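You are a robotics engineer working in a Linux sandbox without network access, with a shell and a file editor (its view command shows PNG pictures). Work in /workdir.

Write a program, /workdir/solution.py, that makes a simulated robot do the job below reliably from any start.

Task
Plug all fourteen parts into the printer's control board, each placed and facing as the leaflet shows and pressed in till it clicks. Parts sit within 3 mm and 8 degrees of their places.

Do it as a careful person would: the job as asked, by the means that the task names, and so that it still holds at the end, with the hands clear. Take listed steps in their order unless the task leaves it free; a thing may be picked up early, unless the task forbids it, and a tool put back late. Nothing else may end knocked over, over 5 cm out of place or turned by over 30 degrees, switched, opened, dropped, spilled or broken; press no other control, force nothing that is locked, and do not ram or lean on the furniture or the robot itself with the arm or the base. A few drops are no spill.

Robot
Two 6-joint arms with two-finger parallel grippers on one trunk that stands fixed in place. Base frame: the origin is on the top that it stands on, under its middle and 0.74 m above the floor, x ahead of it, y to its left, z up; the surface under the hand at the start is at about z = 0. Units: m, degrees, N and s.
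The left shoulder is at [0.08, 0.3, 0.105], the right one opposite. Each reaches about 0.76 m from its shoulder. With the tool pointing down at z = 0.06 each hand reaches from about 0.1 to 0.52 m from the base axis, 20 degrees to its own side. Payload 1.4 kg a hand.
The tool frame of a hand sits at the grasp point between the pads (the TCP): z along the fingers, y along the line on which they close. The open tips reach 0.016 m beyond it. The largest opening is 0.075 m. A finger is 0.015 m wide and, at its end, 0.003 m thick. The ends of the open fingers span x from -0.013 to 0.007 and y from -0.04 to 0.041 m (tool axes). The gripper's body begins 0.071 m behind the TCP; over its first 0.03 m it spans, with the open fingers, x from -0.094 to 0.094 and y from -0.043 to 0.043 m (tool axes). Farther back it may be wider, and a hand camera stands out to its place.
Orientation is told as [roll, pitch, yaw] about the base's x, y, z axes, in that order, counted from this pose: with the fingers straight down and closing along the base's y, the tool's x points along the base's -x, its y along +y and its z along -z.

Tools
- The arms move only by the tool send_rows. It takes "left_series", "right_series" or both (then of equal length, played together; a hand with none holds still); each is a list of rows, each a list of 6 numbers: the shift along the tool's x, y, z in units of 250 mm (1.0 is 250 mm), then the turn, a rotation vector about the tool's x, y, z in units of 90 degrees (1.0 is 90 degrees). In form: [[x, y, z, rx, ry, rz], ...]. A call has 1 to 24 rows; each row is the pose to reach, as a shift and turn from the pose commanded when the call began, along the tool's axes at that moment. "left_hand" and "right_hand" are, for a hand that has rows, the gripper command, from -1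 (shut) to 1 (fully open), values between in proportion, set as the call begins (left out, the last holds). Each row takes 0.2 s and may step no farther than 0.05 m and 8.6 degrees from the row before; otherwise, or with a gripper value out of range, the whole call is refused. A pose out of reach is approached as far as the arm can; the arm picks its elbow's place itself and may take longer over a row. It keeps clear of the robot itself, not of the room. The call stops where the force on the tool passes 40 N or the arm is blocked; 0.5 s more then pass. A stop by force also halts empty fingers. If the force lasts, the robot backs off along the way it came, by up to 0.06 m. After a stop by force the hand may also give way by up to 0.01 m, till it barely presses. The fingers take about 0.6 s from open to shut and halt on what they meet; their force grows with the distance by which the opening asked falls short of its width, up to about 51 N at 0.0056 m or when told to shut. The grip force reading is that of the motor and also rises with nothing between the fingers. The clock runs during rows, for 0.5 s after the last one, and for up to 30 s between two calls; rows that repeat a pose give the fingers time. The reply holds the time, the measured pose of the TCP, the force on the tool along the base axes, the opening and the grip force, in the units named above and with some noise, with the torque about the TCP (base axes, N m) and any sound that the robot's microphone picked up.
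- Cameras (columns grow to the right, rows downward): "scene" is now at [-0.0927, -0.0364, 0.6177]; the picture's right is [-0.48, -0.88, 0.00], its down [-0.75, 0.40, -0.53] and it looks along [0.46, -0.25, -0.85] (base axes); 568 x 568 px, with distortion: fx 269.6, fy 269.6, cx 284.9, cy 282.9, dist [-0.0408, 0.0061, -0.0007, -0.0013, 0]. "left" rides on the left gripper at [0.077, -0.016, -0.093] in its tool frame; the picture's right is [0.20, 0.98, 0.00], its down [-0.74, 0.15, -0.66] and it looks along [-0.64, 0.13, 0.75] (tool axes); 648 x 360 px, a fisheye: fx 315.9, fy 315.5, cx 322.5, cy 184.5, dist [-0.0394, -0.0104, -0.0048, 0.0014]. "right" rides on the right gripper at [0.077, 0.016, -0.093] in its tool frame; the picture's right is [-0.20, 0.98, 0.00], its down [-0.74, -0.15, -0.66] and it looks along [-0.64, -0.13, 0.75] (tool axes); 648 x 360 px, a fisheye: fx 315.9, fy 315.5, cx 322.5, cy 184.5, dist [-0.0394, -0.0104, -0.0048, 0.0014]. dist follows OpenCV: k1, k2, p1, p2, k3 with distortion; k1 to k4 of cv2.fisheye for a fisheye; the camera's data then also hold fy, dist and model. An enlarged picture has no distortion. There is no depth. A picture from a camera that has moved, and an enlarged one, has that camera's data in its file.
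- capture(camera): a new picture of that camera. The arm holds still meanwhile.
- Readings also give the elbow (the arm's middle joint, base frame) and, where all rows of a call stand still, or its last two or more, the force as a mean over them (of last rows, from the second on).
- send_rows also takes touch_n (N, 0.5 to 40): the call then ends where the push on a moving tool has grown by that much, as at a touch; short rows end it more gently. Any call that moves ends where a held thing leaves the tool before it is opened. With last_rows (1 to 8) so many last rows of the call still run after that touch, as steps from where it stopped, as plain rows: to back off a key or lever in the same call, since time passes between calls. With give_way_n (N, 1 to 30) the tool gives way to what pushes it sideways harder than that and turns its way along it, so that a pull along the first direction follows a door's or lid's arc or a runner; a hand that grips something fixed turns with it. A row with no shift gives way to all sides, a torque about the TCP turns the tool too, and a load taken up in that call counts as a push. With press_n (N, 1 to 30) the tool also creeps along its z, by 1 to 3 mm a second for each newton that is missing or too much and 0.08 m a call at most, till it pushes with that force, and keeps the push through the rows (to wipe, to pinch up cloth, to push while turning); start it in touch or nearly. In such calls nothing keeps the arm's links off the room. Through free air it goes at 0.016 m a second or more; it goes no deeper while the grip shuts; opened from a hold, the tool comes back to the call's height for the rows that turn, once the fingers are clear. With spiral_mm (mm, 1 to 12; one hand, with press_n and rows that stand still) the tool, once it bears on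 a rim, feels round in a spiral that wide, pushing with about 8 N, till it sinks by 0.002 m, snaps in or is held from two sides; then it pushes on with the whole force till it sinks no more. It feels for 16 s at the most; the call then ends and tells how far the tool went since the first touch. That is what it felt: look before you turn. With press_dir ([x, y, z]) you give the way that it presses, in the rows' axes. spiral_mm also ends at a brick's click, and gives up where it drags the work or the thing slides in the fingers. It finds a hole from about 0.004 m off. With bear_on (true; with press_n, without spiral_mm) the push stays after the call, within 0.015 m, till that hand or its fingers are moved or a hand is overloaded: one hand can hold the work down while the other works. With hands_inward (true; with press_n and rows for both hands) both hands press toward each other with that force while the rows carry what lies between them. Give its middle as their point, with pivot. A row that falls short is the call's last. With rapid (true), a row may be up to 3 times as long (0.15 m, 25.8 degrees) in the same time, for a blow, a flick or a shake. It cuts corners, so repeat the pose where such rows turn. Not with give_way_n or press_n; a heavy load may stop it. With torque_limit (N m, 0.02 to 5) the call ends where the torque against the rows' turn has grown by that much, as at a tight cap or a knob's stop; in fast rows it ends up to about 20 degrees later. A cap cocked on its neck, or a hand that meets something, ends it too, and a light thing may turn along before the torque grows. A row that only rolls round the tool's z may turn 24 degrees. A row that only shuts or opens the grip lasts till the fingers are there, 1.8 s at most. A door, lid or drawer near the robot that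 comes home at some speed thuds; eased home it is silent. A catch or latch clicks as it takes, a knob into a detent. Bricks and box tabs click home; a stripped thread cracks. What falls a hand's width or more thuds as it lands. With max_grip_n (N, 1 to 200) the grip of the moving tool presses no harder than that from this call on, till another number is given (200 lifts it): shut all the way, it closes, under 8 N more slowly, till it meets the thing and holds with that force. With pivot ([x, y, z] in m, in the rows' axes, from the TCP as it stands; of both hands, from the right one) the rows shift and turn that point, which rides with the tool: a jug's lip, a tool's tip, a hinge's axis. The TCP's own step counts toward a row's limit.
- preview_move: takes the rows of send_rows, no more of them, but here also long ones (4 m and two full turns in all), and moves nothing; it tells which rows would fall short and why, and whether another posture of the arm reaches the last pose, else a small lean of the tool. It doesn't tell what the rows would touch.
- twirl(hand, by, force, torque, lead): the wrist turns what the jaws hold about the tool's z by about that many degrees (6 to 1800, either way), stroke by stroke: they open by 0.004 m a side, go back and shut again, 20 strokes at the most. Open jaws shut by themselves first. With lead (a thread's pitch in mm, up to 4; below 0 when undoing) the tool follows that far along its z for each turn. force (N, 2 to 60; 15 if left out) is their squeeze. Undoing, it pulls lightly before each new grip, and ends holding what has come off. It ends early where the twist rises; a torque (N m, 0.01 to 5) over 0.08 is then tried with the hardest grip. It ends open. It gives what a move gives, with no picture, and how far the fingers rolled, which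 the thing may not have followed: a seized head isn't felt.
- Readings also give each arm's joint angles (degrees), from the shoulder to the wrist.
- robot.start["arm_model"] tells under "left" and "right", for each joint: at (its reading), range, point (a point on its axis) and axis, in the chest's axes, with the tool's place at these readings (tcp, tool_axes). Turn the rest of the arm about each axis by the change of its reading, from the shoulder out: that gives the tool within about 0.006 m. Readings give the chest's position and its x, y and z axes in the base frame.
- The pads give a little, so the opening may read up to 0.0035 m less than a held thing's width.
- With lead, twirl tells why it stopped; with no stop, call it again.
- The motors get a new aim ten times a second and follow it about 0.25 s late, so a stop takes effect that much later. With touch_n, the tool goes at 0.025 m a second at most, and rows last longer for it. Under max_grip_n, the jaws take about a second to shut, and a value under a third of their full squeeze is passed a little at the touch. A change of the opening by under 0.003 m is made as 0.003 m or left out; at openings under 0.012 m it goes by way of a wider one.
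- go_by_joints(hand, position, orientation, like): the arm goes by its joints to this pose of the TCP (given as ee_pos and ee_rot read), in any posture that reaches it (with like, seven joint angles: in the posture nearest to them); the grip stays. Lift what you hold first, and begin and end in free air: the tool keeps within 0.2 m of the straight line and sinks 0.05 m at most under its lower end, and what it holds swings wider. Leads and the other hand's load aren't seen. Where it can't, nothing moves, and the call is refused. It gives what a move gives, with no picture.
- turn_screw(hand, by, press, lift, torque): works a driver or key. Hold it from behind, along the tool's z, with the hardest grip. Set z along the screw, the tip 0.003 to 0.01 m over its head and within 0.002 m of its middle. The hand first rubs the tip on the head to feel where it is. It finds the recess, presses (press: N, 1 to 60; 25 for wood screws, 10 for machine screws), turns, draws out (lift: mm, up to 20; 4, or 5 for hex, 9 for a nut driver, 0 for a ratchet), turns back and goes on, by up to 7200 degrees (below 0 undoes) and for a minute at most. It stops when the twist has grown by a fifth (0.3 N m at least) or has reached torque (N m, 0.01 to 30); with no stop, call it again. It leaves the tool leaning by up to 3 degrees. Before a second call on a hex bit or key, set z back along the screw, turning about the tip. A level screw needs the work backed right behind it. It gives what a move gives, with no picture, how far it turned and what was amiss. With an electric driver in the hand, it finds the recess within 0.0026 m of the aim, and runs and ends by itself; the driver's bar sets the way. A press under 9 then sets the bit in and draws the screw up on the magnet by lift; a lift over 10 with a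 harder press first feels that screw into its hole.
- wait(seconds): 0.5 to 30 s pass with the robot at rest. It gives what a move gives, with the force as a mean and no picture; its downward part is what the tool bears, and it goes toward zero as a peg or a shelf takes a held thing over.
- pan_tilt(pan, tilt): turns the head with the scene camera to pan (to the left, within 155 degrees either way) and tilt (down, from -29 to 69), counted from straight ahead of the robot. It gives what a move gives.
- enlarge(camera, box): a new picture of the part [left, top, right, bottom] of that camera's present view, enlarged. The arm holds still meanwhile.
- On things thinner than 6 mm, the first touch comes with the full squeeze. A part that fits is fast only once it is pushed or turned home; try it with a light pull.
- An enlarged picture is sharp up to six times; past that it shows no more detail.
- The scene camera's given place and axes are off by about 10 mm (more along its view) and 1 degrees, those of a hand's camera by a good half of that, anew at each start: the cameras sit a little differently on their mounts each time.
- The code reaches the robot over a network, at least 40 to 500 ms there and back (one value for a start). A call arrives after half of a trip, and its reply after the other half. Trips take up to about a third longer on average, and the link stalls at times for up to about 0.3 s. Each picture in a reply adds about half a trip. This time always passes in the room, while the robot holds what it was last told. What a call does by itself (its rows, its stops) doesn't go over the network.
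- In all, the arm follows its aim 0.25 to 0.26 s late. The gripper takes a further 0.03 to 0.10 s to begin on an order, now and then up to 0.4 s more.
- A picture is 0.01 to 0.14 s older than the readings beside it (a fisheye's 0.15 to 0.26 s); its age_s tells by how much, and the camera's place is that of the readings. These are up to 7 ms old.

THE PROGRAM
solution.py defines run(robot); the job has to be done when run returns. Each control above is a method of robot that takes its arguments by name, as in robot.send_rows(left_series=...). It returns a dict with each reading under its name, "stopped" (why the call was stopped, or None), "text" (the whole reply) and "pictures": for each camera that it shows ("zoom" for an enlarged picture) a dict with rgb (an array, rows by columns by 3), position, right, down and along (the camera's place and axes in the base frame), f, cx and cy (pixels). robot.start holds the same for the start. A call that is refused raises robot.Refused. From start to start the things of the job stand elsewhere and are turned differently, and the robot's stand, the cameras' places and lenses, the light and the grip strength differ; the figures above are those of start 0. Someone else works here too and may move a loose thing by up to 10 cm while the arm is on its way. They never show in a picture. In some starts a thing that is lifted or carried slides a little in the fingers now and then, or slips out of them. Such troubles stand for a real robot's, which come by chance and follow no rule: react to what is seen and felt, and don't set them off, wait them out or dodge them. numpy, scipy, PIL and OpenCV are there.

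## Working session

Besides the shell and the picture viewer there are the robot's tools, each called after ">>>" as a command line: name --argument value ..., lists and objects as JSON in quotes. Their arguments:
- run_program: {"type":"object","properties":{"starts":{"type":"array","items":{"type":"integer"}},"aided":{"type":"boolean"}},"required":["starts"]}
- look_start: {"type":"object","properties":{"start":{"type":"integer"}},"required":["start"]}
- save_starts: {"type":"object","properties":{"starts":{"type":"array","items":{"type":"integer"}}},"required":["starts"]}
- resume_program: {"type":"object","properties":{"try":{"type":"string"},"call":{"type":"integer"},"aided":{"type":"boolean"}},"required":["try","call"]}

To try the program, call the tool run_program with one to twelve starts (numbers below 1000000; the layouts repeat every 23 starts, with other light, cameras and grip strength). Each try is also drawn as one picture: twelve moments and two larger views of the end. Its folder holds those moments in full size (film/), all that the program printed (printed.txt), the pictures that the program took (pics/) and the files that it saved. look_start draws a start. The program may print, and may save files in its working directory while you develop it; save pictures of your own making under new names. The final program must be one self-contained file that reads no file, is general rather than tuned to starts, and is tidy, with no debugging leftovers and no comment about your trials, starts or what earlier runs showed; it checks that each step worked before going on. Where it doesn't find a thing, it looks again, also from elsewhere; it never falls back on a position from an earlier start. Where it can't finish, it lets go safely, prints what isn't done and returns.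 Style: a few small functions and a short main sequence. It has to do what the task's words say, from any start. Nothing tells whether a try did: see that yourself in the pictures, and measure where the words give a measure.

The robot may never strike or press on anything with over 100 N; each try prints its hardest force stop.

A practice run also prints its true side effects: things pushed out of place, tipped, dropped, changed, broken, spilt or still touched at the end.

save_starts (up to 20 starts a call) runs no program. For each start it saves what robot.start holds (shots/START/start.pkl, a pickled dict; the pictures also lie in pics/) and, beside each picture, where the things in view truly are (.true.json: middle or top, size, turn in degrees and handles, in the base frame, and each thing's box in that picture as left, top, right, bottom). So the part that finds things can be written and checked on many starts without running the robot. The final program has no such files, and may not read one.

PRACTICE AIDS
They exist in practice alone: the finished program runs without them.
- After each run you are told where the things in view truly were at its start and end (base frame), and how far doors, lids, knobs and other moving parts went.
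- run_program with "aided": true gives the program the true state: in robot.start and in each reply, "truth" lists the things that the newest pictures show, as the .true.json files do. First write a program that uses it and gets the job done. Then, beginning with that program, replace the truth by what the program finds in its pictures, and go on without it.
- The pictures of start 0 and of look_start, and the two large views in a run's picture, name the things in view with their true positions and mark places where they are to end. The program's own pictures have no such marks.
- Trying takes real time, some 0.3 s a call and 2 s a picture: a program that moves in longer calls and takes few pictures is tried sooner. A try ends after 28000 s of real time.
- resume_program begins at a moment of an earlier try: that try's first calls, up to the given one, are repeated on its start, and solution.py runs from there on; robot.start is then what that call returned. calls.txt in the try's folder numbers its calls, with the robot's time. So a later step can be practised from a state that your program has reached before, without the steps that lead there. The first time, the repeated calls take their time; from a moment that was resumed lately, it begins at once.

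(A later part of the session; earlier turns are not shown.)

View /tmp/a.png

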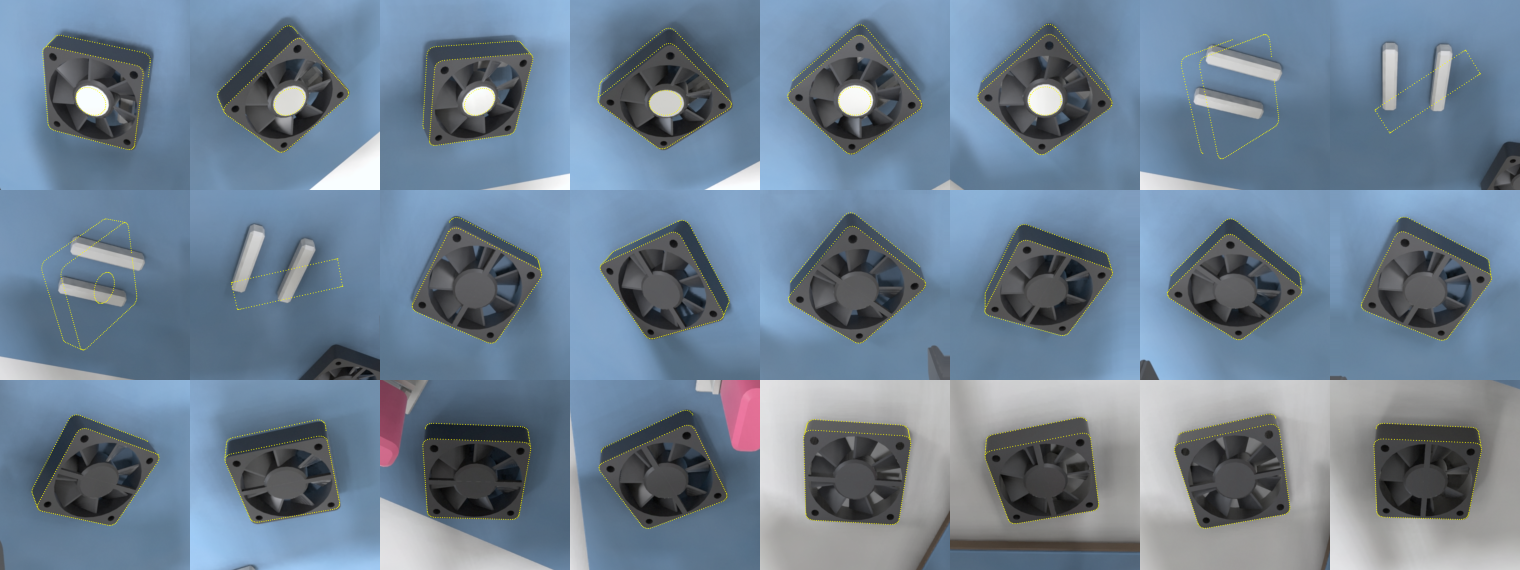

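```bash
cd /workdir && ls && wc -l src/*.py && cat dev/build.sh && cat dev/hooks.py
```

```text
__pycache__
dev
old
pics
runs
shots
solution.py
src
start0
  319 src/a_geometry.py
  250 src/b_vision.py
   69 src/c_room.py
  242 src/d_arm.py
  185 src/e_plan.py
  217 src/f_look.py
  154 src/g_job.py
   67 src/h_main.py
 1503 total
#!/bin/bash
cd /workdir; cat src/[a-y]_*.py "$@" > solution.py; python3 -m py_compile solution.py && wc -l solution.py

# ================= dev hooks
import time, pickle, re, base64, zlib, copy
np.set_printoptions(precision=1, suppress=True, linewidth=200)
DEV = dict(calls=0, t=0, n=0, log=[], t0=time.time(), job=None, file=open('trace.txt', 'a'), hitches=[], moves=0)
def say(*a): print('[%d %ds]' % (DEV['calls'], DEV['t']), *a, flush=True, file=DEV['file'])
def show6(T, about=np.zeros(3)): return offset(T, about) / UNITS
def draw(p, things, size=420, gamma=.75):
    scale = size / p.size[0]
    im = cv2.resize((255 * np.clip(p.rgb[..., ::-1] / 255, 0, 1) ** gamma).astype(np.uint8), None, fx=scale, fy=scale, interpolation=cv2.INTER_AREA)
    for shape, T in things:
        for u, v in (p.project(place(T, shape.points[outline(p, shape, T)[0]])) + .5) * scale - .5:
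            cv2.circle(im, (int(u * 16), int(v * 16)), 10, (0, 0, 255) if shape not in KINDS else (0, 255, 255), -1, cv2.LINE_AA, 4)
    return im
def keep(tag, p, things, size=420):
    im = draw(p, things, size); cv2.putText(im, f'{p.call} {tag}', (4, 16), 0, .55, (255, 255, 255), 2); cv2.imwrite(f'v{p.call:04d}_{tag.split()[0]}.jpg', im)
KL = list(dict.fromkeys(k for k, _ in STEPS))
def pack(p): return dict(call=p.call, camera=p.camera0, things=[(KL.index(s) if s in KL else {BENCH: -1, GROUND: -3, CASE: -4}.get(s, -2), T) for s, T in p.things], opening=p.opening, gains=p.gains)
class Spy:
    def __init__(s, robot): s.robot = robot; s.start = robot.start; s.Refused = robot.Refused
    def __getattr__(s, name):
        def call(**kw):
            r = getattr(s.robot, name)(**kw); DEV['calls'] += 1; DEV['t'] = r.get('time', DEV['t']); DEV['reply'] = r
            odd = [l for l in r.get('text', '').split('\n') if l and not re.match(r'(left|right|chest|head|time|stops so far)', l)]
            if name == 'send_rows' and odd: say('   text:', odd)
            if r.get('truth') is not None: DEV['truth'] = r['truth']
            return r
        return call
def wrap(owner, name):
    def deco(f):
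        old = owner[name] if isinstance(owner, dict) else getattr(owner, name)
        new = lambda *a, **k: f(old, *a, **k)
        owner.__setitem__(name, new) if isinstance(owner, dict) else setattr(owner, name, new)
    return deco
G_ = globals()
@wrap(Hitch, '__init__')
def _(old, h, *a):
    old(h, *a); say('HITCH', *a); DEV['hitches'].append('%d:%s' % (DEV['calls'], str(a[0]).replace('the ', '')[:18]))
@wrap(Picture, '__init__')
def _(old, p, data, gains, *a):
    old(p, data, gains, *a); p.call = DEV['calls']; p.gains = gains; p.opening = 75
@wrap(Arm, 'picture')
def _(old, arm, *a):
    p = old(arm, *a); p.camera0 = p.camera; p.opening = arm.opening; DEV.setdefault('pics', []).append(p); DEV['pics'] = DEV['pics'][-4:]; return p
@wrap(Job, 'head_picture')
def _(old, job, *a):
    p = old(job, *a); p.camera0 = p.camera; DEV['job'] = job; return p
@wrap(G_, 'calibrate')
def _(old, job):
    arm = job.arm; old(job); m = np.array([show6(arm.tool(q) @ arm.lens() @ s, BENCH.centre) for q, s, _ in arm.sightings])
    say('calibrated', arm.side, len(m), 'rms', np.sqrt((m ** 2).mean(0)).round(2).tolist(), 'origin', job.origin, 'mount', arm.errors[18:] / UNITS)
@wrap(G_, 'touch_down')
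def _(old, job):
    arm = job.arm; e = arm.errors; old(job); m = np.array([show6(arm.tool(q) @ arm.lens() @ s, BENCH.centre) for q, s, _ in arm.sightings])
    say('touched', [np.array([place(arm.tool(q, x), TIP)[2] - z for x in (e, arm.errors)]) for q, z in arm.touches], 'rms', np.sqrt((m ** 2).mean(0)).round(2).tolist(), 'mount', arm.errors[18:] / UNITS)
@wrap(G_, 'fit')
def _(old, pictures, shape, *a):
    r = old(pictures, shape, *a); DEV['fits'] = DEV.get('fits', [])[-8:] + [(shape, *r)]; return r
@wrap(G_, 'find_case')
def _(old, job, wide, tiles):
    old(job, wide, tiles); say('case', show6(job.case)[[0, 1, 5]], 'head', show6(DEV['fits'][-3][1]), 'matches', [round(float(f[3]), 2) for f in DEV['fits'][-3:]])
@wrap(G_, 'gather')
def _(old, job, pictures, regions, kinds):
    t = time.time(); parts = old(job, pictures, regions, kinds)
    say('gather %.0fs' % (time.time() - t), ' '.join(f'{k.name.split()[0][:4]}{place(T, k.centre)[:2].round().astype(int).tolist()}'.replace(' ', '') for k, T in parts))
    for p in pictures: keep('survey', p, [(CASE, job.case)] + parts, 568); p.camera0 = p.camera
    DEV['log'].append(dict(what='gather', pictures=[pack(p) for p in pictures], origin=job.origin, parts=[(KL.index(k), T) for k, T in parts]))
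    return parts
@wrap(G_, 'best_poses')
def _(old, pictures, kind, poses):
    DEV['best'] = old(pictures, kind, poses); return DEV['best']
@wrap(G_, 'rate_flips')
def _(old, *a):
    r = old(*a); DEV['flips'] = DEV.get('flips', 0) + r; return r
@wrap(G_, 'look')
def _(old, job, kind, guess):
    DEV['best'] = None; DEV['pics'] = []; DEV['flips'] = np.zeros(4); T = None
    try: T = old(job, kind, guess); return T
    finally:
        if DEV['best']:
            o, a, B = DEV['best'][0]; T = B if T is None else T; c = place(T, kind.centre); f = np.sort(DEV['flips'])
            say('look', kind.name, 'odds', round(o), 'per %.1f' % (o / (a + 1)), 'at', c, 'moved', c - place(guess, kind.centre), 'up', T[2, :3].round(2).tolist(), 'turned %.0f' % angle(T, guess), 'rested', c - place(B, kind.centre), *(['lead %.0f in %d' % (f[-1] - f[-2], len(DEV['pics']))] if f.any() else []))
            for p in DEV['pics']: keep('look ' + kind.name, p, [(kind, T)], 320)
            DEV['log'].append(dict(what='look', pictures=[pack(p) for p in DEV['pics']], kind=KL.index(kind), guess=guess, T=T))
def lean_of(X): return round(np.degrees(np.arccos(min(1, -X[2, 2]))))
@wrap(Planner, 'next_move')
def _(old, P):
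    t = time.time(); m = old(P); DEV['moves'] += 1
    say('plan %.0fs' % (time.time() - t), P.arm.side, 'PLUG' if m.plugs else 'UP' if m.goal[2, 2] > .9 else 'LAY', 'xyz'[abs(m.hold[:3, 1]).argmax()], 'lean', lean_of(m.tool), lean_of(m.goal @ m.hold), 'pad', place(m.hold, PAD), 'width %.1f open %.1f' % (m.width, m.opening), 'to', m.goal[:3, 3], 'q', np.degrees(P.arm.solve(m.tool)).round())
    return m
@wrap(Arm, 'glide')
def _(old, arm, T, *a):
    old(arm, T, *a); DEV['miss'] = arm.miss(T); DEV['target'] = T
@wrap(Arm, 'reach')
def _(old, arm, T):
    old(arm, T); DEV['miss'] = arm.miss(T)
@wrap(Arm, 'fingers_to')
def _(old, arm, opening):
    m = DEV.get('miss'); before = arm.tool(); old(arm, opening)
    say('   fingers', round(opening), '->', round(arm.opening, 1), 'miss', m, 'shift', place(arm.tool(), PAD) - place(before, PAD), 'F', DEV['reply'][arm.side + '_ft_force'])
@wrap(Arm, 'settle')
def _(old, arm, T, within):
    c = DEV['calls']; old(arm, T, within); say('   settled in', DEV['calls'] - c, arm.miss(T))
@wrap(G_, 'in_hand')
def _(old, p, tool, kind, hold):
    T = None
    try: T = old(p, tool, kind, hold); return T
    finally:
        S = tool @ inv(hold) if T is None else T; o, a = rate([p], kind, S); DEV['held'] = S
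        say('   in hand', show6(inv(tool) @ S @ hold, PAD), 'odds %.0f per %.1f' % (o, o / (a + 1)))
        DEV['log'].append(dict(what='hand', pictures=[pack(p)], kind=KL.index(kind), tool=tool, hold=hold, T=S))
@wrap(G_, 'aim')
def _(old, job, kind, move, seat):
    was = job.case if move.plugs else np.eye(4); DEV['fits'] = []
    try: return old(job, kind, move, seat)
    finally:
        fits = [f for f in DEV['fits'] if f[0] in (CASE, GROUND)]
        if fits:
            shape, seen, _, match = max(fits, key=lambda f: f[3]); p = DEV['pics'][-1]; DEV['log'][-1].update(goal=was @ seat, was=was, seen=seen)
            say('   board', show6(seen @ inv(was), (was @ seat)[:3, 3]), *['%.2f' % f[3] for f in fits], 'case', show6(job.case)[[0, 1, 5]])
            keep('hand ' + kind.name, p, [(kind, DEV['held']), (shape, seen)], 640)
@wrap(G_, 'wiggle')
def _(old, arm, tool, point, sway):
    before = arm.miss(tool)
    try: old(arm, tool, point, sway)
    finally: say('   wiggle', sway, before, '->', arm.miss(tool), 'turn', show6(arm.tool() @ inv(tool))[3:])
@wrap(Arm, 'send')
def _(old, arm, *a):
    try: old(arm, *a)
    finally:
        if DEV.get('press') is not None: DEV['zs'].append(arm.miss(DEV['press'])); DEV['Fs'].append(DEV['reply'][arm.side + '_ft_force'][2])
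@wrap(G_, 'press')
def _(old, arm, tool, point, depth):
    DEV.update(press=tool, zs=[arm.miss(tool)], Fs=[]); c = arm.clicks; r = None
    try: r = old(arm, tool, point, depth); return r
    finally:
        DEV['press'] = None; z = np.array(DEV['zs'])
        say('   press', 'TOP' if point is TIP else 'held', 'z', z[:, 2], 'xy', z[0, :2], z[-2, :2], 'F %.0f' % max(DEV['Fs'], default=0), 'open %.1f' % arm.opening, 'clicks', arm.clicks - c, r)
        DEV.setdefault('marks', []).append(('T' if point is TIP else '') + ('+' if arm.clicks > c else '-'))
def freeze(job):
    d = {k: v for k, v in vars(job).items() if k != 'robot'}
    for n in ('arm', 'idle'):
        a = d[n]; d[n] = {k: v for k, v in vars(a).items() if k != 'robot'}; d[n]['wide'] = {k: v for k, v in vars(a.wide).items() if k != 'rgb'}
    for n in ('loose', 'seated'): d[n] = [(KL.index(k), T) for k, T in d[n]]
    return base64.b85encode(zlib.compress(pickle.dumps((d, DEV['calls'])))).decode()
def thaw(text, robot):
    d, DEV['calls'] = pickle.loads(zlib.decompress(base64.b85decode(text))); job = Job.__new__(Job)
    for n in ('arm', 'idle'):
        a = d[n]; arm = Arm.__new__(Arm); w = Picture.__new__(Picture); vars(w).update(a['wide']); vars(arm).update(a, robot=robot, wide=w); d[n] = arm
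    for n in ('loose', 'seated'): d[n] = [(KL[k], T) for k, T in d[n]]
    vars(job).update(d, robot=robot); return job
@wrap(G_, 'install')
def _(old, job, kind, seat):
    say('=====', kind.name, len(job.seated) + 1); open(f's{DEV["calls"]}.state', 'w').write(freeze(job))
    DEV['marks'] = []; n, m = len(DEV['hitches']), DEV['moves']; r = old(job, kind, seat)
    DEV.setdefault('brief', []).append(f'{kind.name.split()[0][:4]}{DEV["moves"] - m}' + ''.join(DEV['marks']) + ('' if r else ' FAILED') + ('(' + ';'.join(DEV['hitches'][n:][:4]) + ')' if DEV['hitches'][n:] else ''))
    pickle.dump(DEV['log'], open('log.pkl', 'wb')); return r
def dump(): pickle.dump(DEV['log'], open('log.pkl', 'wb')); print(' '.join(DEV.get('brief', [])), '| sim %.0f real %.0f s' % (DEV['t'], time.time() - DEV['t0']))
@wrap(G_, 'run')
def _(old, robot):
    try: old(Spy(robot))
    finally: dump()

@wrap(G_, 'work_on')
def _(old, job, kind, seat):
    if DEV['t'] > 7000: return False
    return old(job, kind, seat)
```

```bash
cd /workdir && cat src/a_geometry.py src/b_vision.py
```

```text
"""Plug the fourteen parts into the printer's control board.

Lengths are in mm. The world frame lies on the table under the middle of the board's case,
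with x away from the robot. A part's frame lies under its middle, with its front toward -y.
"""
from collections import Counter, namedtuple
from contextlib import suppress
from functools import cache
from itertools import product

import cv2
import numpy as np
from scipy.optimize import least_squares
from scipy.spatial import ConvexHull


# ---------------------------------------------------------------- geometry

SIGNS = np.array(list(product((-1, 1), repeat=3)))
CORNERS = list(product((-1, 1), repeat=2))
UP = np.array([0, 0, 1.0])
DOWN = np.diag([-1.0, 1.0, -1.0])
DEGREE = np.radians(1)
UNITS = np.repeat([1, DEGREE], 3)
norm = np.linalg.norm


def unit(v):
    return v / (norm(v, axis=-1, keepdims=True) + 1e-12)


def pose(R=np.eye(3), p=(0, 0, 0)):
    T = np.eye(4)
    T[:3, :3], T[:3, 3] = R, p
    return T


def shift(p):
    return pose(p=p)


def inv(T):
    return pose(T[:3, :3].T, -T[:3, :3].T @ T[:3, 3])


def place(T, points):
    return points @ T[:3, :3].T + T[:3, 3]


def turn(vector):
    return cv2.Rodrigues(np.array(vector, float))[0]


def spin(axis, degrees):
    return turn(np.eye(3)[axis] * np.radians(degrees))


def turn_of(T):
    return cv2.Rodrigues(np.array(T[:3, :3]))[0].ravel()


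def angle(A, B):
    return np.degrees(np.arccos(np.clip(((A[..., :3, :3] * B[:3, :3]).sum((-2, -1)) - 1) / 2, -1, 1)))


def nudge(x, about=np.zeros(3)):
    """The pose that turns by x[3:] about a point and shifts by x[:3]."""
    R = turn(x[3:])
    return pose(R, about - R @ about + x[:3])


def offset(T, about=np.zeros(3)):
    """The inverse of nudge."""
    return np.r_[place(T, about) - about, turn_of(T)]


def level(T):
    """The pose with only its shift on the table and its turn about the vertical."""
    return pose(turn(turn_of(T) * UP), T[:3, 3] * (1 - UP))


def facing(z):
    x = unit(np.cross([0, 1, 0] if abs(unit(z)[1]) < 0.95 else [1, 0, 0], z))
    return np.stack([x, np.cross(unit(z), x), unit(z)], 1)


def grid(*axes):
    return np.stack(np.meshgrid(*axes, indexing="ij"), -1).reshape(-1, len(axes)).astype(float)


# ---------------------------------------------------------------- colours

# The streak that each colour makes in (log red/green, log blue/green), and its width.
HUES = dict(
    mat=((-0.26, 0.21), (-0.33, 0.28), 0.035), grey=((0, 0.01), (-0.01, -0.05), 0.05),
    pcb=((-0.22, -0.11), (-0.55, -0.3), 0.045), green=((-0.45, -0.35), (-0.95, -0.72), 0.05),
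    blue=((-0.3, 0.48), (-0.7, 0.95), 0.12), purple=((0.2, 0.5), (0.6, 1.1), 0.13),
    yellow=((0.08, -0.38), (0.3, -1.9), 0.08), orange=((0.45, -0.15), (0.8, -1.15), 0.1),
    red=((0.75, 0.02), (1.5, 0.2), 0.11), pink=((0.6, 0.24), (1.05, 0.42), 0.07),
    teal=((-0.5, 0.05), (-1.6, 0.03), 0.07))
COLOURS = list(HUES) + ["black", "white", "steel", "gold", "air"]
CODE = {name: k for k, name in enumerate(COLOURS)}


def chroma(rgb):
    logs = np.log(rgb + 6)
    return np.stack([logs[..., 0] - logs[..., 1], logs[..., 2] - logs[..., 1]], -1)


@cache
def colour_table():
    cells = grid(np.arange(-2, 2, 0.025), np.arange(-2, 2, 0.025), np.arange(1, 17) ** 2)
    ab, top = cells[:, :2] + 0.0125, cells[:, 2]
    odds = []
    for first, last, width in HUES.values():
        along = np.subtract(last, first)
        near = first + np.clip((ab - first) @ along / (along @ along), 0, 1)[:, None] * along
        var = width ** 2 + (2 / (top + 6)) ** 2
        odds.append((1 + ((ab - near) ** 2).sum(1) / var / 5) ** -3.5 / var ** 0.5 / (var ** 0.5 + norm(along) / 4))
    p = dict(zip(HUES, odds / np.sum(odds, 0)))
    grey, dark = p["grey"], np.clip((40 - top) / 20, 0, 1)
    p.update(black=np.maximum(dark, grey * np.clip((160 - top) / 60, 0, 1)), grey=np.maximum(grey, dark),
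             white=grey * np.clip((top - 25) / 40, 0, 1), steel=np.maximum(grey, 0.25),
             gold=np.maximum(p["yellow"], 0.4 * np.maximum(grey, dark)),
             air=np.maximum(dark, p["mat"] + p["pcb"] + grey))
    return np.stack([p[name] for name in COLOURS], -1).astype(np.float32).reshape(160, 160, 16, -1)


def likeness(rgb, light=0):
    """How well, from 0 to 1, each pixel goes with each of COLOURS. What is far darker than light counts as black."""
    ab = np.clip(chroma(rgb) * 40 + 80, 0, 159).astype(int)
    like = colour_table()[ab[..., 0], ab[..., 1], np.clip(np.sqrt(rgb.max(-1)) - 0.5, 0, 15).astype(int)]
    if light:
        dark = np.clip(4 - 6.5 * rgb.max(-1) / light, 0, 1) * (1 - like[..., CODE["pcb"]])
        like += dark[..., None] * (np.eye(len(COLOURS))[CODE["black"]] - like)
    return like


def white_balance(rgb):
    """The gains that make the room, which is mostly grey, neutral."""
    pixels = cv2.GaussianBlur(rgb.astype(np.float32), (0, 0), 1.5).reshape(-1, 3)
    ab = chroma(pixels[(pixels.max(1) > 50) & (pixels.max(1) < 245)])
    grey = np.array([0.03, -0.06])
    for reach in (0.2, 0.2, 0.12, 0.08, 0.05):
        grey = np.median(ab[norm(ab - grey, axis=1) < reach], 0)
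    return np.exp([-grey[0], 0, -grey[1]]).astype(np.float32)


# ---------------------------------------------------------------- shapes

class Shape:
    """Coloured convex solids, with points along their edges."""

    def __init__(self, solids, step=1.0):
        planes, points, along = [], [], []
        for _, v in solids:
            faces = ConvexHull(v).equations
            faces = faces[np.unique(faces.round(5) + 0.0, axis=0, return_index=True)[1]]
            planes.append(faces)
            on = (abs(v @ faces[:, :3].T + faces[:, 3]) < 1e-4).astype(int)
            for i, j in zip(*np.nonzero(np.triu(on @ on.T >= 2, 1))):
                length = norm(v[j] - v[i])
                n = round(length / (step if length < 100 else 2 * step))
                points += [v[i] + (v[j] - v[i]) * (k + 0.5) / n for k in range(n)]
                along += [(v[j] - v[i]) / length] * n
        most = np.arange(max(map(len, planes)))
        self.planes = np.array([p[most % len(p)] for p in planes], np.float32)
        self.points, self.along = np.array(points), np.array(along)
        self.colour = np.array([CODE[c] for c, _ in solids] + [CODE["air"]])
        self.corners = [v for _, v in solids]
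        self.bounds = np.array([(v.min(0), v.max(0)) for v in self.corners])
        self.size = self.bounds[:, 1].max(0) - self.bounds[:, 0].min(0)
        self.centre = self.bounds[:, 0].min(0) + self.size / 2
        self.radius = norm(self.size) / 2

    def cast(self, eye, rays):
        """The colour, distance and normal of what each ray meets first."""
        middle = self.bounds.mean(1) - eye
        ball = (np.diff(self.bounds, axis=1)[:, 0] ** 2).sum(1) / 4
        r, k = np.nonzero((middle ** 2).sum(1) - (rays @ middle.T) ** 2 < ball)
        slope = np.einsum("ijk,ik->ij", self.planes[k, :, :3], rays[r].astype(np.float32)) + 1e-12
        t = -(self.planes[..., :3] @ eye.astype(np.float32) + self.planes[..., 3])[k] / slope
        entry = np.where(slope < 0, t, -np.inf)
        near = entry.max(1)
        hit = np.nonzero((near > 0) & (near <= np.where(slope > 0, t, np.inf).min(1)))[0]
        hit = hit[np.argsort(-near[hit])]
        solid, far, normal = np.full(len(rays), -1), np.full(len(rays), np.inf), np.zeros((len(rays), 3))
        solid[r[hit]], far[r[hit]] = k[hit], near[hit]
        normal[r[hit]] = self.planes[k[hit], entry[hit].argmax(1), :3]
        return self.colour[solid], far, normal


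def block(colour, x, y, z0, z1, sx, sy, bevel=0):
    half = np.array([sx, sy, z1 - z0]) / 2
    insets = bevel * (1 - np.eye(3)) if bevel else [0]
    return colour, np.vstack([SIGNS * (half - inset) for inset in insets]) + (x, y, (z0 + z1) / 2)


def rounded(colour, x, y, z0, z1, sx, sy, r, bevel=0):
    rings = {(z0, r - bevel), (z0 + bevel, r), (z1 - bevel, r), (z1, r - bevel)}
    return colour, np.array([(x + a * (sx / 2 - r + s * np.cos(t)), y + b * (sy / 2 - r + s * np.sin(t)), z)
                             for a, b in CORNERS for t in np.radians([0, 30, 60, 90]) for z, s in sorted(rings)])


def disc(colour, x, y, z0, z1, r, n=12):
    return colour, np.array([(x + r * np.cos(t), y + r * np.sin(t), z)
                             for t in np.arange(n) * 2 * np.pi / n for z in (z0, z1)])


def wall(colour, x, y, z0, z1, axis, inner, length):
    """A socket's wall with its lead-in; inner is the signed place of its inner face."""
    profile = [(0, z0), (2.4, z0), (2.4, z1), (1.2, z1), (0, z1 - 2)]
    v = np.array([(inner + np.sign(inner) * a, b, z) for a, z in profile for b in (-length / 2, length / 2)])
    return colour, v[:, [axis, 1 - axis, 2]] + (x, y, 0)


def socket(colour, x, y, z0, z1, sx, sy, front=None):
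    a, b = sx / 2 + 0.5, sy / 2 + 0.5
    return [wall(front or colour, x, y, z0, z1, 0, -a, 2 * b + 4.8), wall(colour, x, y, z0, z1, 0, a, 2 * b + 4.8),
            wall(colour, x, y, z0, z1, 1, -b, 2 * a), wall(colour, x, y, z0, z1, 1, b, 2 * a),
            block("grey", x, y, z0, z0 + 0.3, 2 * a, 2 * b)]


class Kind(Shape):
    """A kind of part: its own colour, its symmetry, how deep it plugs in, its shape and what the fingers feel."""

    def __init__(self, name, mark, folds, depth, solids, body=None):
        super().__init__(solids)
        self.body = np.array(body or self.bounds)
        self.name, self.mark, self.depth = name, CODE[mark], depth
        self.turns = np.array([pose(spin(2, 360 * k / folds)) for k in range(folds)])
        self.flips = [nudge(np.r_[0, 0, 0, axis * np.pi], self.bounds[0].mean(0)) for axis in np.eye(4)[:, 1:]]
        self.flips = self.flips[:4 if folds == 1 else 2]
        self.colours = np.unique(self.colour[:-1])


def fuse(colour):
    return Kind(colour + " fuse", colour, 2, 7, [
        block(colour, 0, 0, 6.4, 17, 18.6, 4.9, 0.6), block(colour, 0, 0, 16.4, 18.9, 19.2, 5.5, 0.6),
        *[block("steel", x, 0, 0, 6.4, 5.3, 0.7) for x in (-4.7, 4.7)]], [[(-9.5, -2.7, 0), (9.5, 2.7, 18.9)]])


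DRIVER = Kind("stepper driver", "blue", 1, 6, [
    block("purple", 0, 0, 8.5, 10.1, 14.8, 20.3), block("yellow", 0, -8.65, 8.5, 12.5, 14.8, 3.1, 0.3),
    block("blue", 0, 1.1, 10.1, 13.1, 13.8, 13.7),
    *[block("blue", 3.1 * k, 1.1, 12.8, 24, 1.1, 13.7) for k in range(-2, 3)],
    *[block("black", x, 0, 6, 8.5, 2.2, 20.3) for x in (-6.35, 6.35)],
    *[block("gold", x, 2.54 * (k - 3.5), 0, 6, 0.7, 0.7) for x in (-6.35, 6.35) for k in range(8)]])
RELAY = Kind("heater relay", "orange", 2, 7, [
    block("orange", 0, 0, 5.8, 30.2, 16, 23.2, 1), block("black", 0, 0, 4.8, 7, 16, 23, 0.3),
    *[block("gold", 4.9 * a, 7 * b, 0, 4.8, 0.6, 4.9) for a, b in CORNERS]])
FUSES = [fuse(colour) for colour in ("red", "blue", "yellow")]
FAN = Kind("board fan", "black", 4, 5.5, [
    rounded("black", 0, 0, 0, 10, 40, 40, 3), disc("white", 0, 0, 5, 10.2, 6.5, 16)])
TERMINAL = Kind("terminal block", "green", 1, 7, [
    block("green", 0, 0, 0, 18, 22, 14, 1),
    *[disc("steel", 5.15 * (k - 1.5), 0, 17, 18.6, 2, 8) for k in range(4)],
    *[block("black", 5.15 * (k - 1.5), -7, 9, 14.6, 3.8, 0.3) for k in range(4)]])
CARD = Kind("wireless card", "teal", 1, 7, [
    block("black", 0, 0, 0, 8, 24, 5.8, 0.4), block("teal", 0, 0, 8, 34, 24, 1.6),
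    block("steel", 0, -1.7, 10.5, 24.5, 16, 2.2, 0.5)], [[(-12, -3, 0), (12, 3, 34)]])
STICK = Kind("firmware stick", "pink", 2, 10, [
    rounded("pink", 0, 0, 12, 42, 18, 9, 2.5, 1.5), block("steel", 0, 0, 0, 12, 12, 4.5)])

MAT, PCB = 8, 23.5
# The leaflet's steps in their order: the part, and its place on the board.
STEPS = [(kind, pose(spin(2, -90), (x, y, PCB + z))) for kind, x, y, z in [
    *[(DRIVER, 42, 76 - 30 * k, 0) for k in range(5)], (RELAY, 42, -81, 0),
    *[(kind, -3, 78 - 36 * k, 0) for k, kind in enumerate(FUSES)], (FAN, -3, -56, 9.4),
    (TERMINAL, -47, 72, 0), (TERMINAL, -47, 26, 0), (CARD, -47, -22, 0), (STICK, -47, -72, 0)]]
KINDS = {kind for kind, _ in STEPS}
# The floors of the holders that keep the thin parts upright.
SLOTS = [(15, 170 + 50 * k, 9.9) for k in range(3)]
STOCK = [(kind, pose(spin(2, -90), at)) for kind, at in
         [(CARD, (10, -170, 9.9)), (STICK, (-45, -170, 9.9)), (FAN, (10, -255, 15))]]
HOLDERS = {CARD: [(10, -170, 9.9)], STICK: [*SLOTS, (-45, -170, 9.9)], **{kind: SLOTS for kind in FUSES}}


def mat_solids():
    """The mat with its foam strip and its holders."""
    solids = [rounded("mat", 40, 0, 6.5, MAT, 279.6, 659.6, 11), block("grey", 75.3, 219, MAT, 13, 40, 180)]
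    for x, y, top, sx, sy in [*[(x, y, 17, 5.6, 19.4) for x, y, _ in SLOTS],
                              (10, -170, 16.5, 6.2, 24.2), (-45, -170, 19.3, 4.7, 12.2)]:
        solids += socket("white", x, y, 9.6, top, sx, sy) + [block("white", x, y, MAT, 9.6, sx + 15.8, sy + 15.8)]
    return solids + [block("white", 10 + x, -255, MAT, 15, 5, 30) for x in (-12, 12)]


def case_solids():
    """The case with the empty board."""
    solids = [block("pcb", 0, 0, PCB - 1.6, PCB, 136, 200), block("grey", 0, 0, MAT, 11, 147, 211),
              block("grey", -3, -56, PCB, PCB + 1.7, 19.3, 19.3)]
    for s in (-1, 1):
        solids += [block("grey", 74.5 * s, 0, MAT, PCB + 3, 3.2, 204),
                   block("grey", 0, 106.5 * s, MAT, PCB + 3, 140, 3.2)]
    plugs = {DRIVER: ("black", 20.3, 15), RELAY: ("black", 23, 16), TERMINAL: ("green", 14, 22),
             CARD: ("black", 5.8, 24), STICK: ("steel", 4.5, 12),
             **{kind: (COLOURS[kind.mark], 5.4, 19) for kind in FUSES}}
    for kind, seat in STEPS:
        if kind is not FAN:
            colour, sx, sy = plugs[kind]
            solids += socket(colour, *seat[:2, 3], PCB, PCB + kind.depth, sx, sy, "yellow" if kind is DRIVER else None)
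    for a, b in CORNERS:
        solids += [block("white", -3 + 17.9 * a, -56 + 17.9 * b, PCB, PCB + 9.4, 9.8, 9.8),
                   wall("white", -3, -56 + 17.4 * b, PCB + 9.4, PCB + 14.9, 0, 20.5 * a, 10.9),
                   wall("white", -3 + 17.4 * a, -56, PCB + 9.4, PCB + 14.9, 1, 20.5 * b, 10.9)]
    return solids + [disc("steel", 63, 61 - 30 * k, PCB, PCB + 5.4, 3.1) for k in range(5)]


GROUND, CASE, BENCH = Shape(mat_solids(), 3), Shape(case_solids(), 3), Shape(mat_solids() + case_solids(), 3)
# A finger's sections: z, near x, far x, the set-back of its inner face, its thickness.
FINGER = np.array([(15.7, 5.3, -5.6, 0, 2.8), (4.1, 5.3, -15.9, 0, 5), (-11.5, 5.8, -29, 0.8, 7.7),
                   (-35.3, 6.4, -50.1, 2.3, 17.5), (-55.6, 9.3, -71.7, 3.8, 24)])


@cache
def fingers(opening):
    rings = [[[(x, side * (opening / 2 + y), z) for x in (near, far) for y in (inner, outer)]
              for z, near, far, inner, outer in FINGER] for side in (-1, 1)]
    return Shape([("black", np.vstack(ring[k:k + 2])) for ring in rings for k in range(4)], 1.5)


# ---------------------------------------------------------------- pictures

class Picture:
    """A picture, its camera's pose in the world, and the known shapes that it may show."""

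    def __init__(self, data, gains):
        self.rgb = cv2.GaussianBlur(data["rgb"].astype(np.float32), (0, 0), 0.7) * gains
        self.size, self.light = np.array(self.rgb.shape[1::-1]), np.median(self.rgb[::4, ::4].max(-1))
        self.f = np.array([data["f"], data.get("fy", data["f"])])
        self.middle = np.array([data["cx"], data["cy"]])
        self.dist, self.fisheye = data.get("dist"), data.get("model") == "fisheye"
        u, _, vt = np.linalg.svd(np.array([data["right"], data["down"], data["along"]]).T)
        self.told = pose(u @ vt, np.array(data["position"]) * 1000)
        self.camera, self.things = self.told, []

    def project(self, points):
        X = place(inv(self.camera), points)
        xy, k = X[..., :2], self.dist
        if self.fisheye:
            t = np.arctan2(norm(xy, axis=-1, keepdims=True), X[..., 2:])
            xy = unit(xy) * t * np.polyval([*k[3::-1], 1], np.minimum(t * t, 1.7))
        else:
            xy = xy / np.maximum(X[..., 2:], 1e-3)
            if k is not None:
                r2 = np.minimum((xy * xy).sum(-1, keepdims=True), 4)
                xy = xy * (1 + r2 * (k[0] + r2 * k[1]) + 2 * (xy @ [k[3], k[2]])[..., None]) + r2 * [k[3], k[2]]
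        return xy * self.f + self.middle

    def holds(self, uv):
        """Which pixels lie in the picture, and in a fisheye's bright circle."""
        inside = ((uv > 2) & (uv < self.size - 3)).all(-1)
        return inside & (norm((uv - self.middle) / self.f, axis=-1) < 0.95) if self.fisheye else inside

    def read(self, uv):
        flat = uv.reshape(-1, uv.shape[-2], 2).astype(np.float32)
        rgb = cv2.remap(self.rgb, flat, None, cv2.INTER_LINEAR, borderMode=cv2.BORDER_REPLICATE)
        return rgb.reshape(uv.shape[:-1] + (3,))

    def behind(self, points, but=None):
        """The known colour along the ray through each point, and the distance of what can hide a part."""
        eye = self.camera[:3, 3]
        rays, colour = unit(points - eye), np.full(len(points), CODE["grey"])
        depth, cover = np.full((2, len(points)), np.inf)
        for shape, T in self.things:
            if shape is not but:
                c, far, _ = shape.cast(place(inv(T), eye), rays @ T[:3, :3])
                colour, depth = np.where(far < depth, c, colour), np.minimum(far, depth)
                cover = np.where(np.isin(c, (CODE["mat"], CODE["pcb"])), cover, np.minimum(far, cover))
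        return colour, cover

    def box(self, centre, radius):
        """The square of the picture that holds a ball."""
        half = np.clip(radius * self.f[0] / norm(centre - self.camera[:3, 3]), 50, self.size.min() / 2)
        middle = np.clip(self.project(centre), half, self.size - half)
        return [round(v) for v in (*middle - half, *middle + half)]


def outline(picture, shape, T):
    """The shape's edge points that show, with the way across each edge and the colours to both sides."""
    eye = place(inv(T), picture.camera[:3, 3])
    k = np.nonzero(picture.holds(picture.project(place(T, shape.points))))[0]
    ray = shape.points[k] - eye
    across, far = unit(np.cross(shape.along[k], ray)), norm(ray, axis=1)
    (ca, da, na), (cb, db, nb) = (shape.cast(eye, unit(ray + s * across)) for s in (0.15, -0.15))
    ok = (abs(np.minimum(da, db) - far) < 0.9) & ((ca != cb) | ((na * nb).sum(1) < 0.8))
    k, across, far, ca, cb = k[ok], across[ok], far[ok], ca[ok], cb[ok]
    for s in (-0.4, 0.4):
        ok = picture.behind(place(T, shape.points[k] + s * across), None if shape in KINDS else shape)[1] > far - 0.5
        k, across, far, ca, cb = k[ok], across[ok], far[ok], ca[ok], cb[ok]
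    return k, across, ca, cb


def edge_terms(picture, shape, T, edges, reach):
    """Look up to reach mm across each edge for it: the normal equations of the pose, and the share found."""
    k, across, ca, cb = edges
    pins = (ca == CODE["gold"]) | (cb == CODE["gold"])
    pixel = norm(place(T, shape.centre) - picture.camera[:3, 3]) / picture.f[0]
    use = (ca != cb) & ~pins if reach > 0.7 or pixel > 0.4 else np.ones(len(k), bool)
    if use.sum() < 5:
        return np.zeros((6, 6)), np.zeros(6), 0
    P, across, along, ca, cb = shape.points[k[use]], across[use], shape.along[k[use]], ca[use], cb[use]
    uv = picture.project(place(T, P))
    G = np.stack([picture.project(place(T, P + e)) - uv for e in np.eye(3) / 100], -1) * 100
    t = unit((G @ along[..., None])[..., 0])
    n = t[:, ::-1] * [1, -1]
    scale = ((G @ across[..., None])[..., 0] * n).sum(1)
    n, scale = n * np.sign(scale)[:, None], abs(scale) + 1e-6
    span = np.maximum(reach * scale, 1.8)[:, None]
    step = np.maximum(span / 10, 0.7)
    at = np.arange(-13, 14) * step
    line = sum(picture.read((uv + t * step * s)[:, None] + n[:, None] * at[..., None]) for s in (-1, 0, 1)) / 3
    jump = norm(line[:, 3:-1] - line[:, 1:-3], axis=2) / (line[:, 3:-1] + line[:, 1:-3] + 40).mean(2)
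    like, rows, at = likeness(line, picture.light * (shape is FAN)), np.arange(len(P)), at[:, 3:-3]
    a, b = like[rows, :, ca], like[rows, :, cb]
    a, b = np.where((ca == CODE["air"])[:, None], np.maximum(a, 1 - b), a), np.where(
        (cb == CODE["air"])[:, None], np.maximum(b, 1 - a), b)
    fits = (np.maximum(a[:, 5:-1], a[:, 6:]) + 0.03) * (np.maximum(b[:, 1:-5], b[:, :-6]) + 0.03)
    peaks = (jump[:, 1:-1] >= jump[:, 2:]) & (jump[:, 1:-1] > jump[:, :-2]) & (abs(at) <= span + 0.1)
    score = np.sqrt(jump[:, 1:-1]) * peaks * fits * np.exp(-1.4 * (at / span) ** 2)
    j = score.argmax(1)
    g0, g1, g2 = jump[rows, j], jump[rows, j + 1], jump[rows, j + 2]
    found = np.minimum(g1 / 0.15, 1) * np.minimum(fits[rows, j] * 2, 1) * (score[rows, j] > 0)
    miss = (at[rows, j] + step[:, 0] * np.clip((g0 - g2) / np.minimum(g0 - 2 * g1 + g2, -1e-6), -1, 1) / 2) / scale
    found /= 1 + (miss / np.maximum(0.5 / scale, 0.3 * reach)) ** 2
    J = np.einsum("ij,ijk->ik", n, G) / scale[:, None]
    J = np.hstack([J, np.cross(P - shape.centre, J)])
    w = found / np.maximum(0.4 + reach / 2, 1.5 / scale) ** 2
    return J.T @ (J * w[:, None]), J.T @ (w * miss), found.mean()


def fit(pictures, shape, T, reaches, doubt=(4, 30)):
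    """Fit a pose to the edges; doubt is that of T, in mm and degrees. Returns pose, information and match."""
    start, prior = T, np.diag((np.repeat(doubt, 6 // len(doubt)) * UNITS) ** -2.0)
    for reach in reaches:
        edges = [outline(p, shape, T) for p in pictures]
        for _ in range(3):
            A, b, match = map(sum, zip(*[edge_terms(p, shape, T, e, reach) for p, e in zip(pictures, edges)]))
            pull = prior @ offset(inv(T) @ start, shape.centre)
            T = T @ nudge(1.2 * np.linalg.solve(A + 2 * prior, b + pull), shape.centre)
    return T, A, match / len(pictures)


def evidence(picture, kind, centre, n, cell):
    """On a grid that faces the camera: how much more each pixel goes with the part than with what lies behind."""
    axes = facing(centre - picture.camera[:3, 3])
    side = (np.arange(n) - (n - 1) / 2) * cell
    points = centre + grid(side, side)[:, ::-1] @ axes[:, :2].T
    uv = picture.project(points)
    like = likeness(picture.read(uv.reshape(n, n, 2)), picture.light * (kind is FAN)).reshape(n * n, -1)
    colour, cover = picture.behind(points)
    other = np.maximum(like[np.arange(n * n), colour], 0.3 * like[:, -1])
    odds = np.log(like[:, kind.colours] + 0.03) - np.log(other[:, None] + 0.06)
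    return axes, points, odds * picture.holds(uv)[:, None], cover


def rate(pictures, kind, T):
    """The evidence for the part at this pose and the area that shows of it, in mm2 a picture."""
    total, cell = np.zeros(2), kind.radius / 32
    for picture in pictures:
        _, points, odds, cover = evidence(picture, kind, place(T, kind.centre), 66, cell)
        eye = picture.camera[:3, 3]
        colour, far, _ = kind.cast(place(inv(T), eye), unit(points - eye) @ T[:3, :3])
        shows = (colour[:, None] == kind.colours) & (far < cover + 0.5)[:, None]
        total += (odds * shows).sum(), shows.sum()
    return total * cell ** 2 / len(pictures)


CELLS = 24


@cache
def templates(kind):
    """The part's colours as seen from all round."""
    k = np.arange(300) + 0.5
    z, a = 1 - k / 150, k * np.pi * (3 - 5 ** 0.5)
    views = np.array([facing(d) for d in np.stack([np.cos(a) * np.sqrt(1 - z * z), np.sin(a) * np.sqrt(1 - z * z), z], 1)])
    side = (np.arange(2 * CELLS) - CELLS + 0.5) * kind.radius / CELLS
    rays = unit(grid([200], side, side)[:, ::-1])
    masks = [kind.cast(kind.centre - 200 * view[:, 2], rays @ view.T)[0][:, None] == kind.colours for view in views]
    return views, np.reshape(masks, (300, CELLS, 2, CELLS, 2, -1)).mean((2, 4), np.float32).reshape(300, -1)


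def guesses(picture, kind, centre, within, count):
    """The poses near a point whose templates go best with the picture."""
    views, masks = templates(kind)
    cell = 2 * kind.radius / CELLS
    slack = int(np.ceil(within / cell))
    n = CELLS + 2 * slack
    wide = int(n * 1.42) + 2
    axes, _, odds, cover = evidence(picture, kind, centre, 2 * wide, cell / 2)
    odds *= (cover > norm(centre - picture.camera[:3, 3]) - 5)[:, None]
    odds = odds.reshape(wide, 2, wide, 2, -1).mean((1, 3), np.float32)
    cells = grid(range(n), range(n))[:, ::-1].reshape(n, n, 2) - (n - 1) / 2
    scores = []
    for roll in range(0, 360, 10):
        uv = (cells @ spin(2, roll)[:2, :2].T + (wide - 1) / 2).astype(np.float32)
        windows = np.lib.stride_tricks.sliding_window_view(cv2.remap(odds, uv, None, 1), (CELLS, CELLS), (0, 1))
        scores.append(windows.transpose(0, 1, 3, 4, 2).reshape(-1, masks.shape[1]) @ masks.T)
    scores, poses = np.array(scores), []
    for k in np.argsort(-scores.max(1).ravel())[:1500]:
        roll, view = divmod(k, len(views))
        rolled = axes @ spin(2, 10 * roll)
        R = rolled @ views[view].T
        if all(angle(R, T @ y) > 30 for T in poses for y in kind.turns):
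            down, right = divmod(scores[roll, :, view].argmax(), 2 * slack + 1)
            poses.append(pose(R, centre + rolled[:, :2] @ [right - slack, down - slack] * cell - R @ kind.centre))
            if len(poses) == count:
                break
    return poses


def best_poses(pictures, kind, poses):
    """Fit each pose; the results as (evidence, area, pose), the best first."""
    rough = [fit(pictures, kind, T, (2.5, 1.5))[0] for T in poses]
    rough.sort(key=lambda T: -rate(pictures, kind, T)[0])
    fine = [fit(pictures, kind, T, (1.2, 0.6, 0.4))[0] for T in rough[:4]]
    return sorted([(*rate(pictures, kind, T), T) for T in fine], key=lambda result: -result[0])


def rate_flips(picture, kind, T):
    """The evidence for the part at about this pose, and turned end for end about each of its axes."""
    T = fit([picture], kind, T, (1.2, 0.6, 0.4))[0]
    return np.array([rate([picture], kind, T @ flip)[0] for flip in kind.flips])


def slide(picture, shape, T, steps):
    """Slide and turn the mat, the case or both on the table till its colours go best with the picture."""
    low, high = shape.centre - shape.size / 2 - 25, shape.centre + shape.size / 2 + 25
    points = grid(*[np.arange(a, b, shape.radius / 26) for a, b in zip(low[:2], high)], [MAT])
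    points[(abs(points[:, :2]) < (76, 108)).all(1), 2] = PCB
    colour = shape.cast(3000 * UP, unit(points - 3000 * UP))[0]
    mat, board = np.where(colour == CODE["mat"], 1, -1) * (shape is not CASE), np.where(colour == CODE["pcb"], 2, -1)
    like = cv2.GaussianBlur(likeness(picture.rgb)[..., [CODE["mat"], CODE["pcb"]]], (0, 0), 2)

    def score(T):
        uv = picture.project(place(T, points))
        ok = picture.holds(uv)
        seen = like[uv[ok, 1].astype(int), uv[ok, 0].astype(int)]
        return seen[:, 0] @ mat[ok] + seen[:, 1] @ board[ok]

    for step in steps:
        moves = grid(*[np.arange(-3, 4)] * 2, np.arange(-2, 3)) * step
        T = max((T @ pose(spin(2, a / max(5, step / 2)), (x, y, 0)) for x, y, a in moves), key=score)
    return T


def spot(picture, kind, points):
    """The parts of a kind that show near these points, 2 mm apart on a level: their (evidence, area, pose)."""
    uv = picture.project(points)
    like = likeness(picture.read(uv), picture.light * (kind is FAN))
    marked = (like[..., kind.mark] > 0.5) & picture.holds(uv)
    if marked.any():
        known = picture.behind(points[marked])[0]
        marked[marked] = like[marked, CODE["air"]] < 0.5 if kind is FAN else known != kind.mark
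    width, found = int(kind.radius * 0.6) | 1, []
    amount = cv2.GaussianBlur(marked.astype(np.float32), (0, 0), width / 3)
    while amount.max() > (0.5 if kind is FAN else 0.15) and len(found) < 9:
        centre = points[np.unravel_index(amount.argmax(), amount.shape)]
        amount[norm(points - centre, axis=-1) < kind.radius * 1.2] = 0
        found.append(best_poses([picture], kind, guesses(picture, kind, centre, 9, 2))[0])
    return found


def crossing(pictures, points):
    """The point nearest to the rays from each picture's camera through its point."""
    rays = [unit(point - picture.camera[:3, 3]) for picture, point in zip(pictures, points)]
    across = [np.eye(3) * 1.005 - np.outer(ray, ray) for ray in rays]
    return np.linalg.solve(sum(across), sum(A @ point for A, point in zip(across, points)))
```

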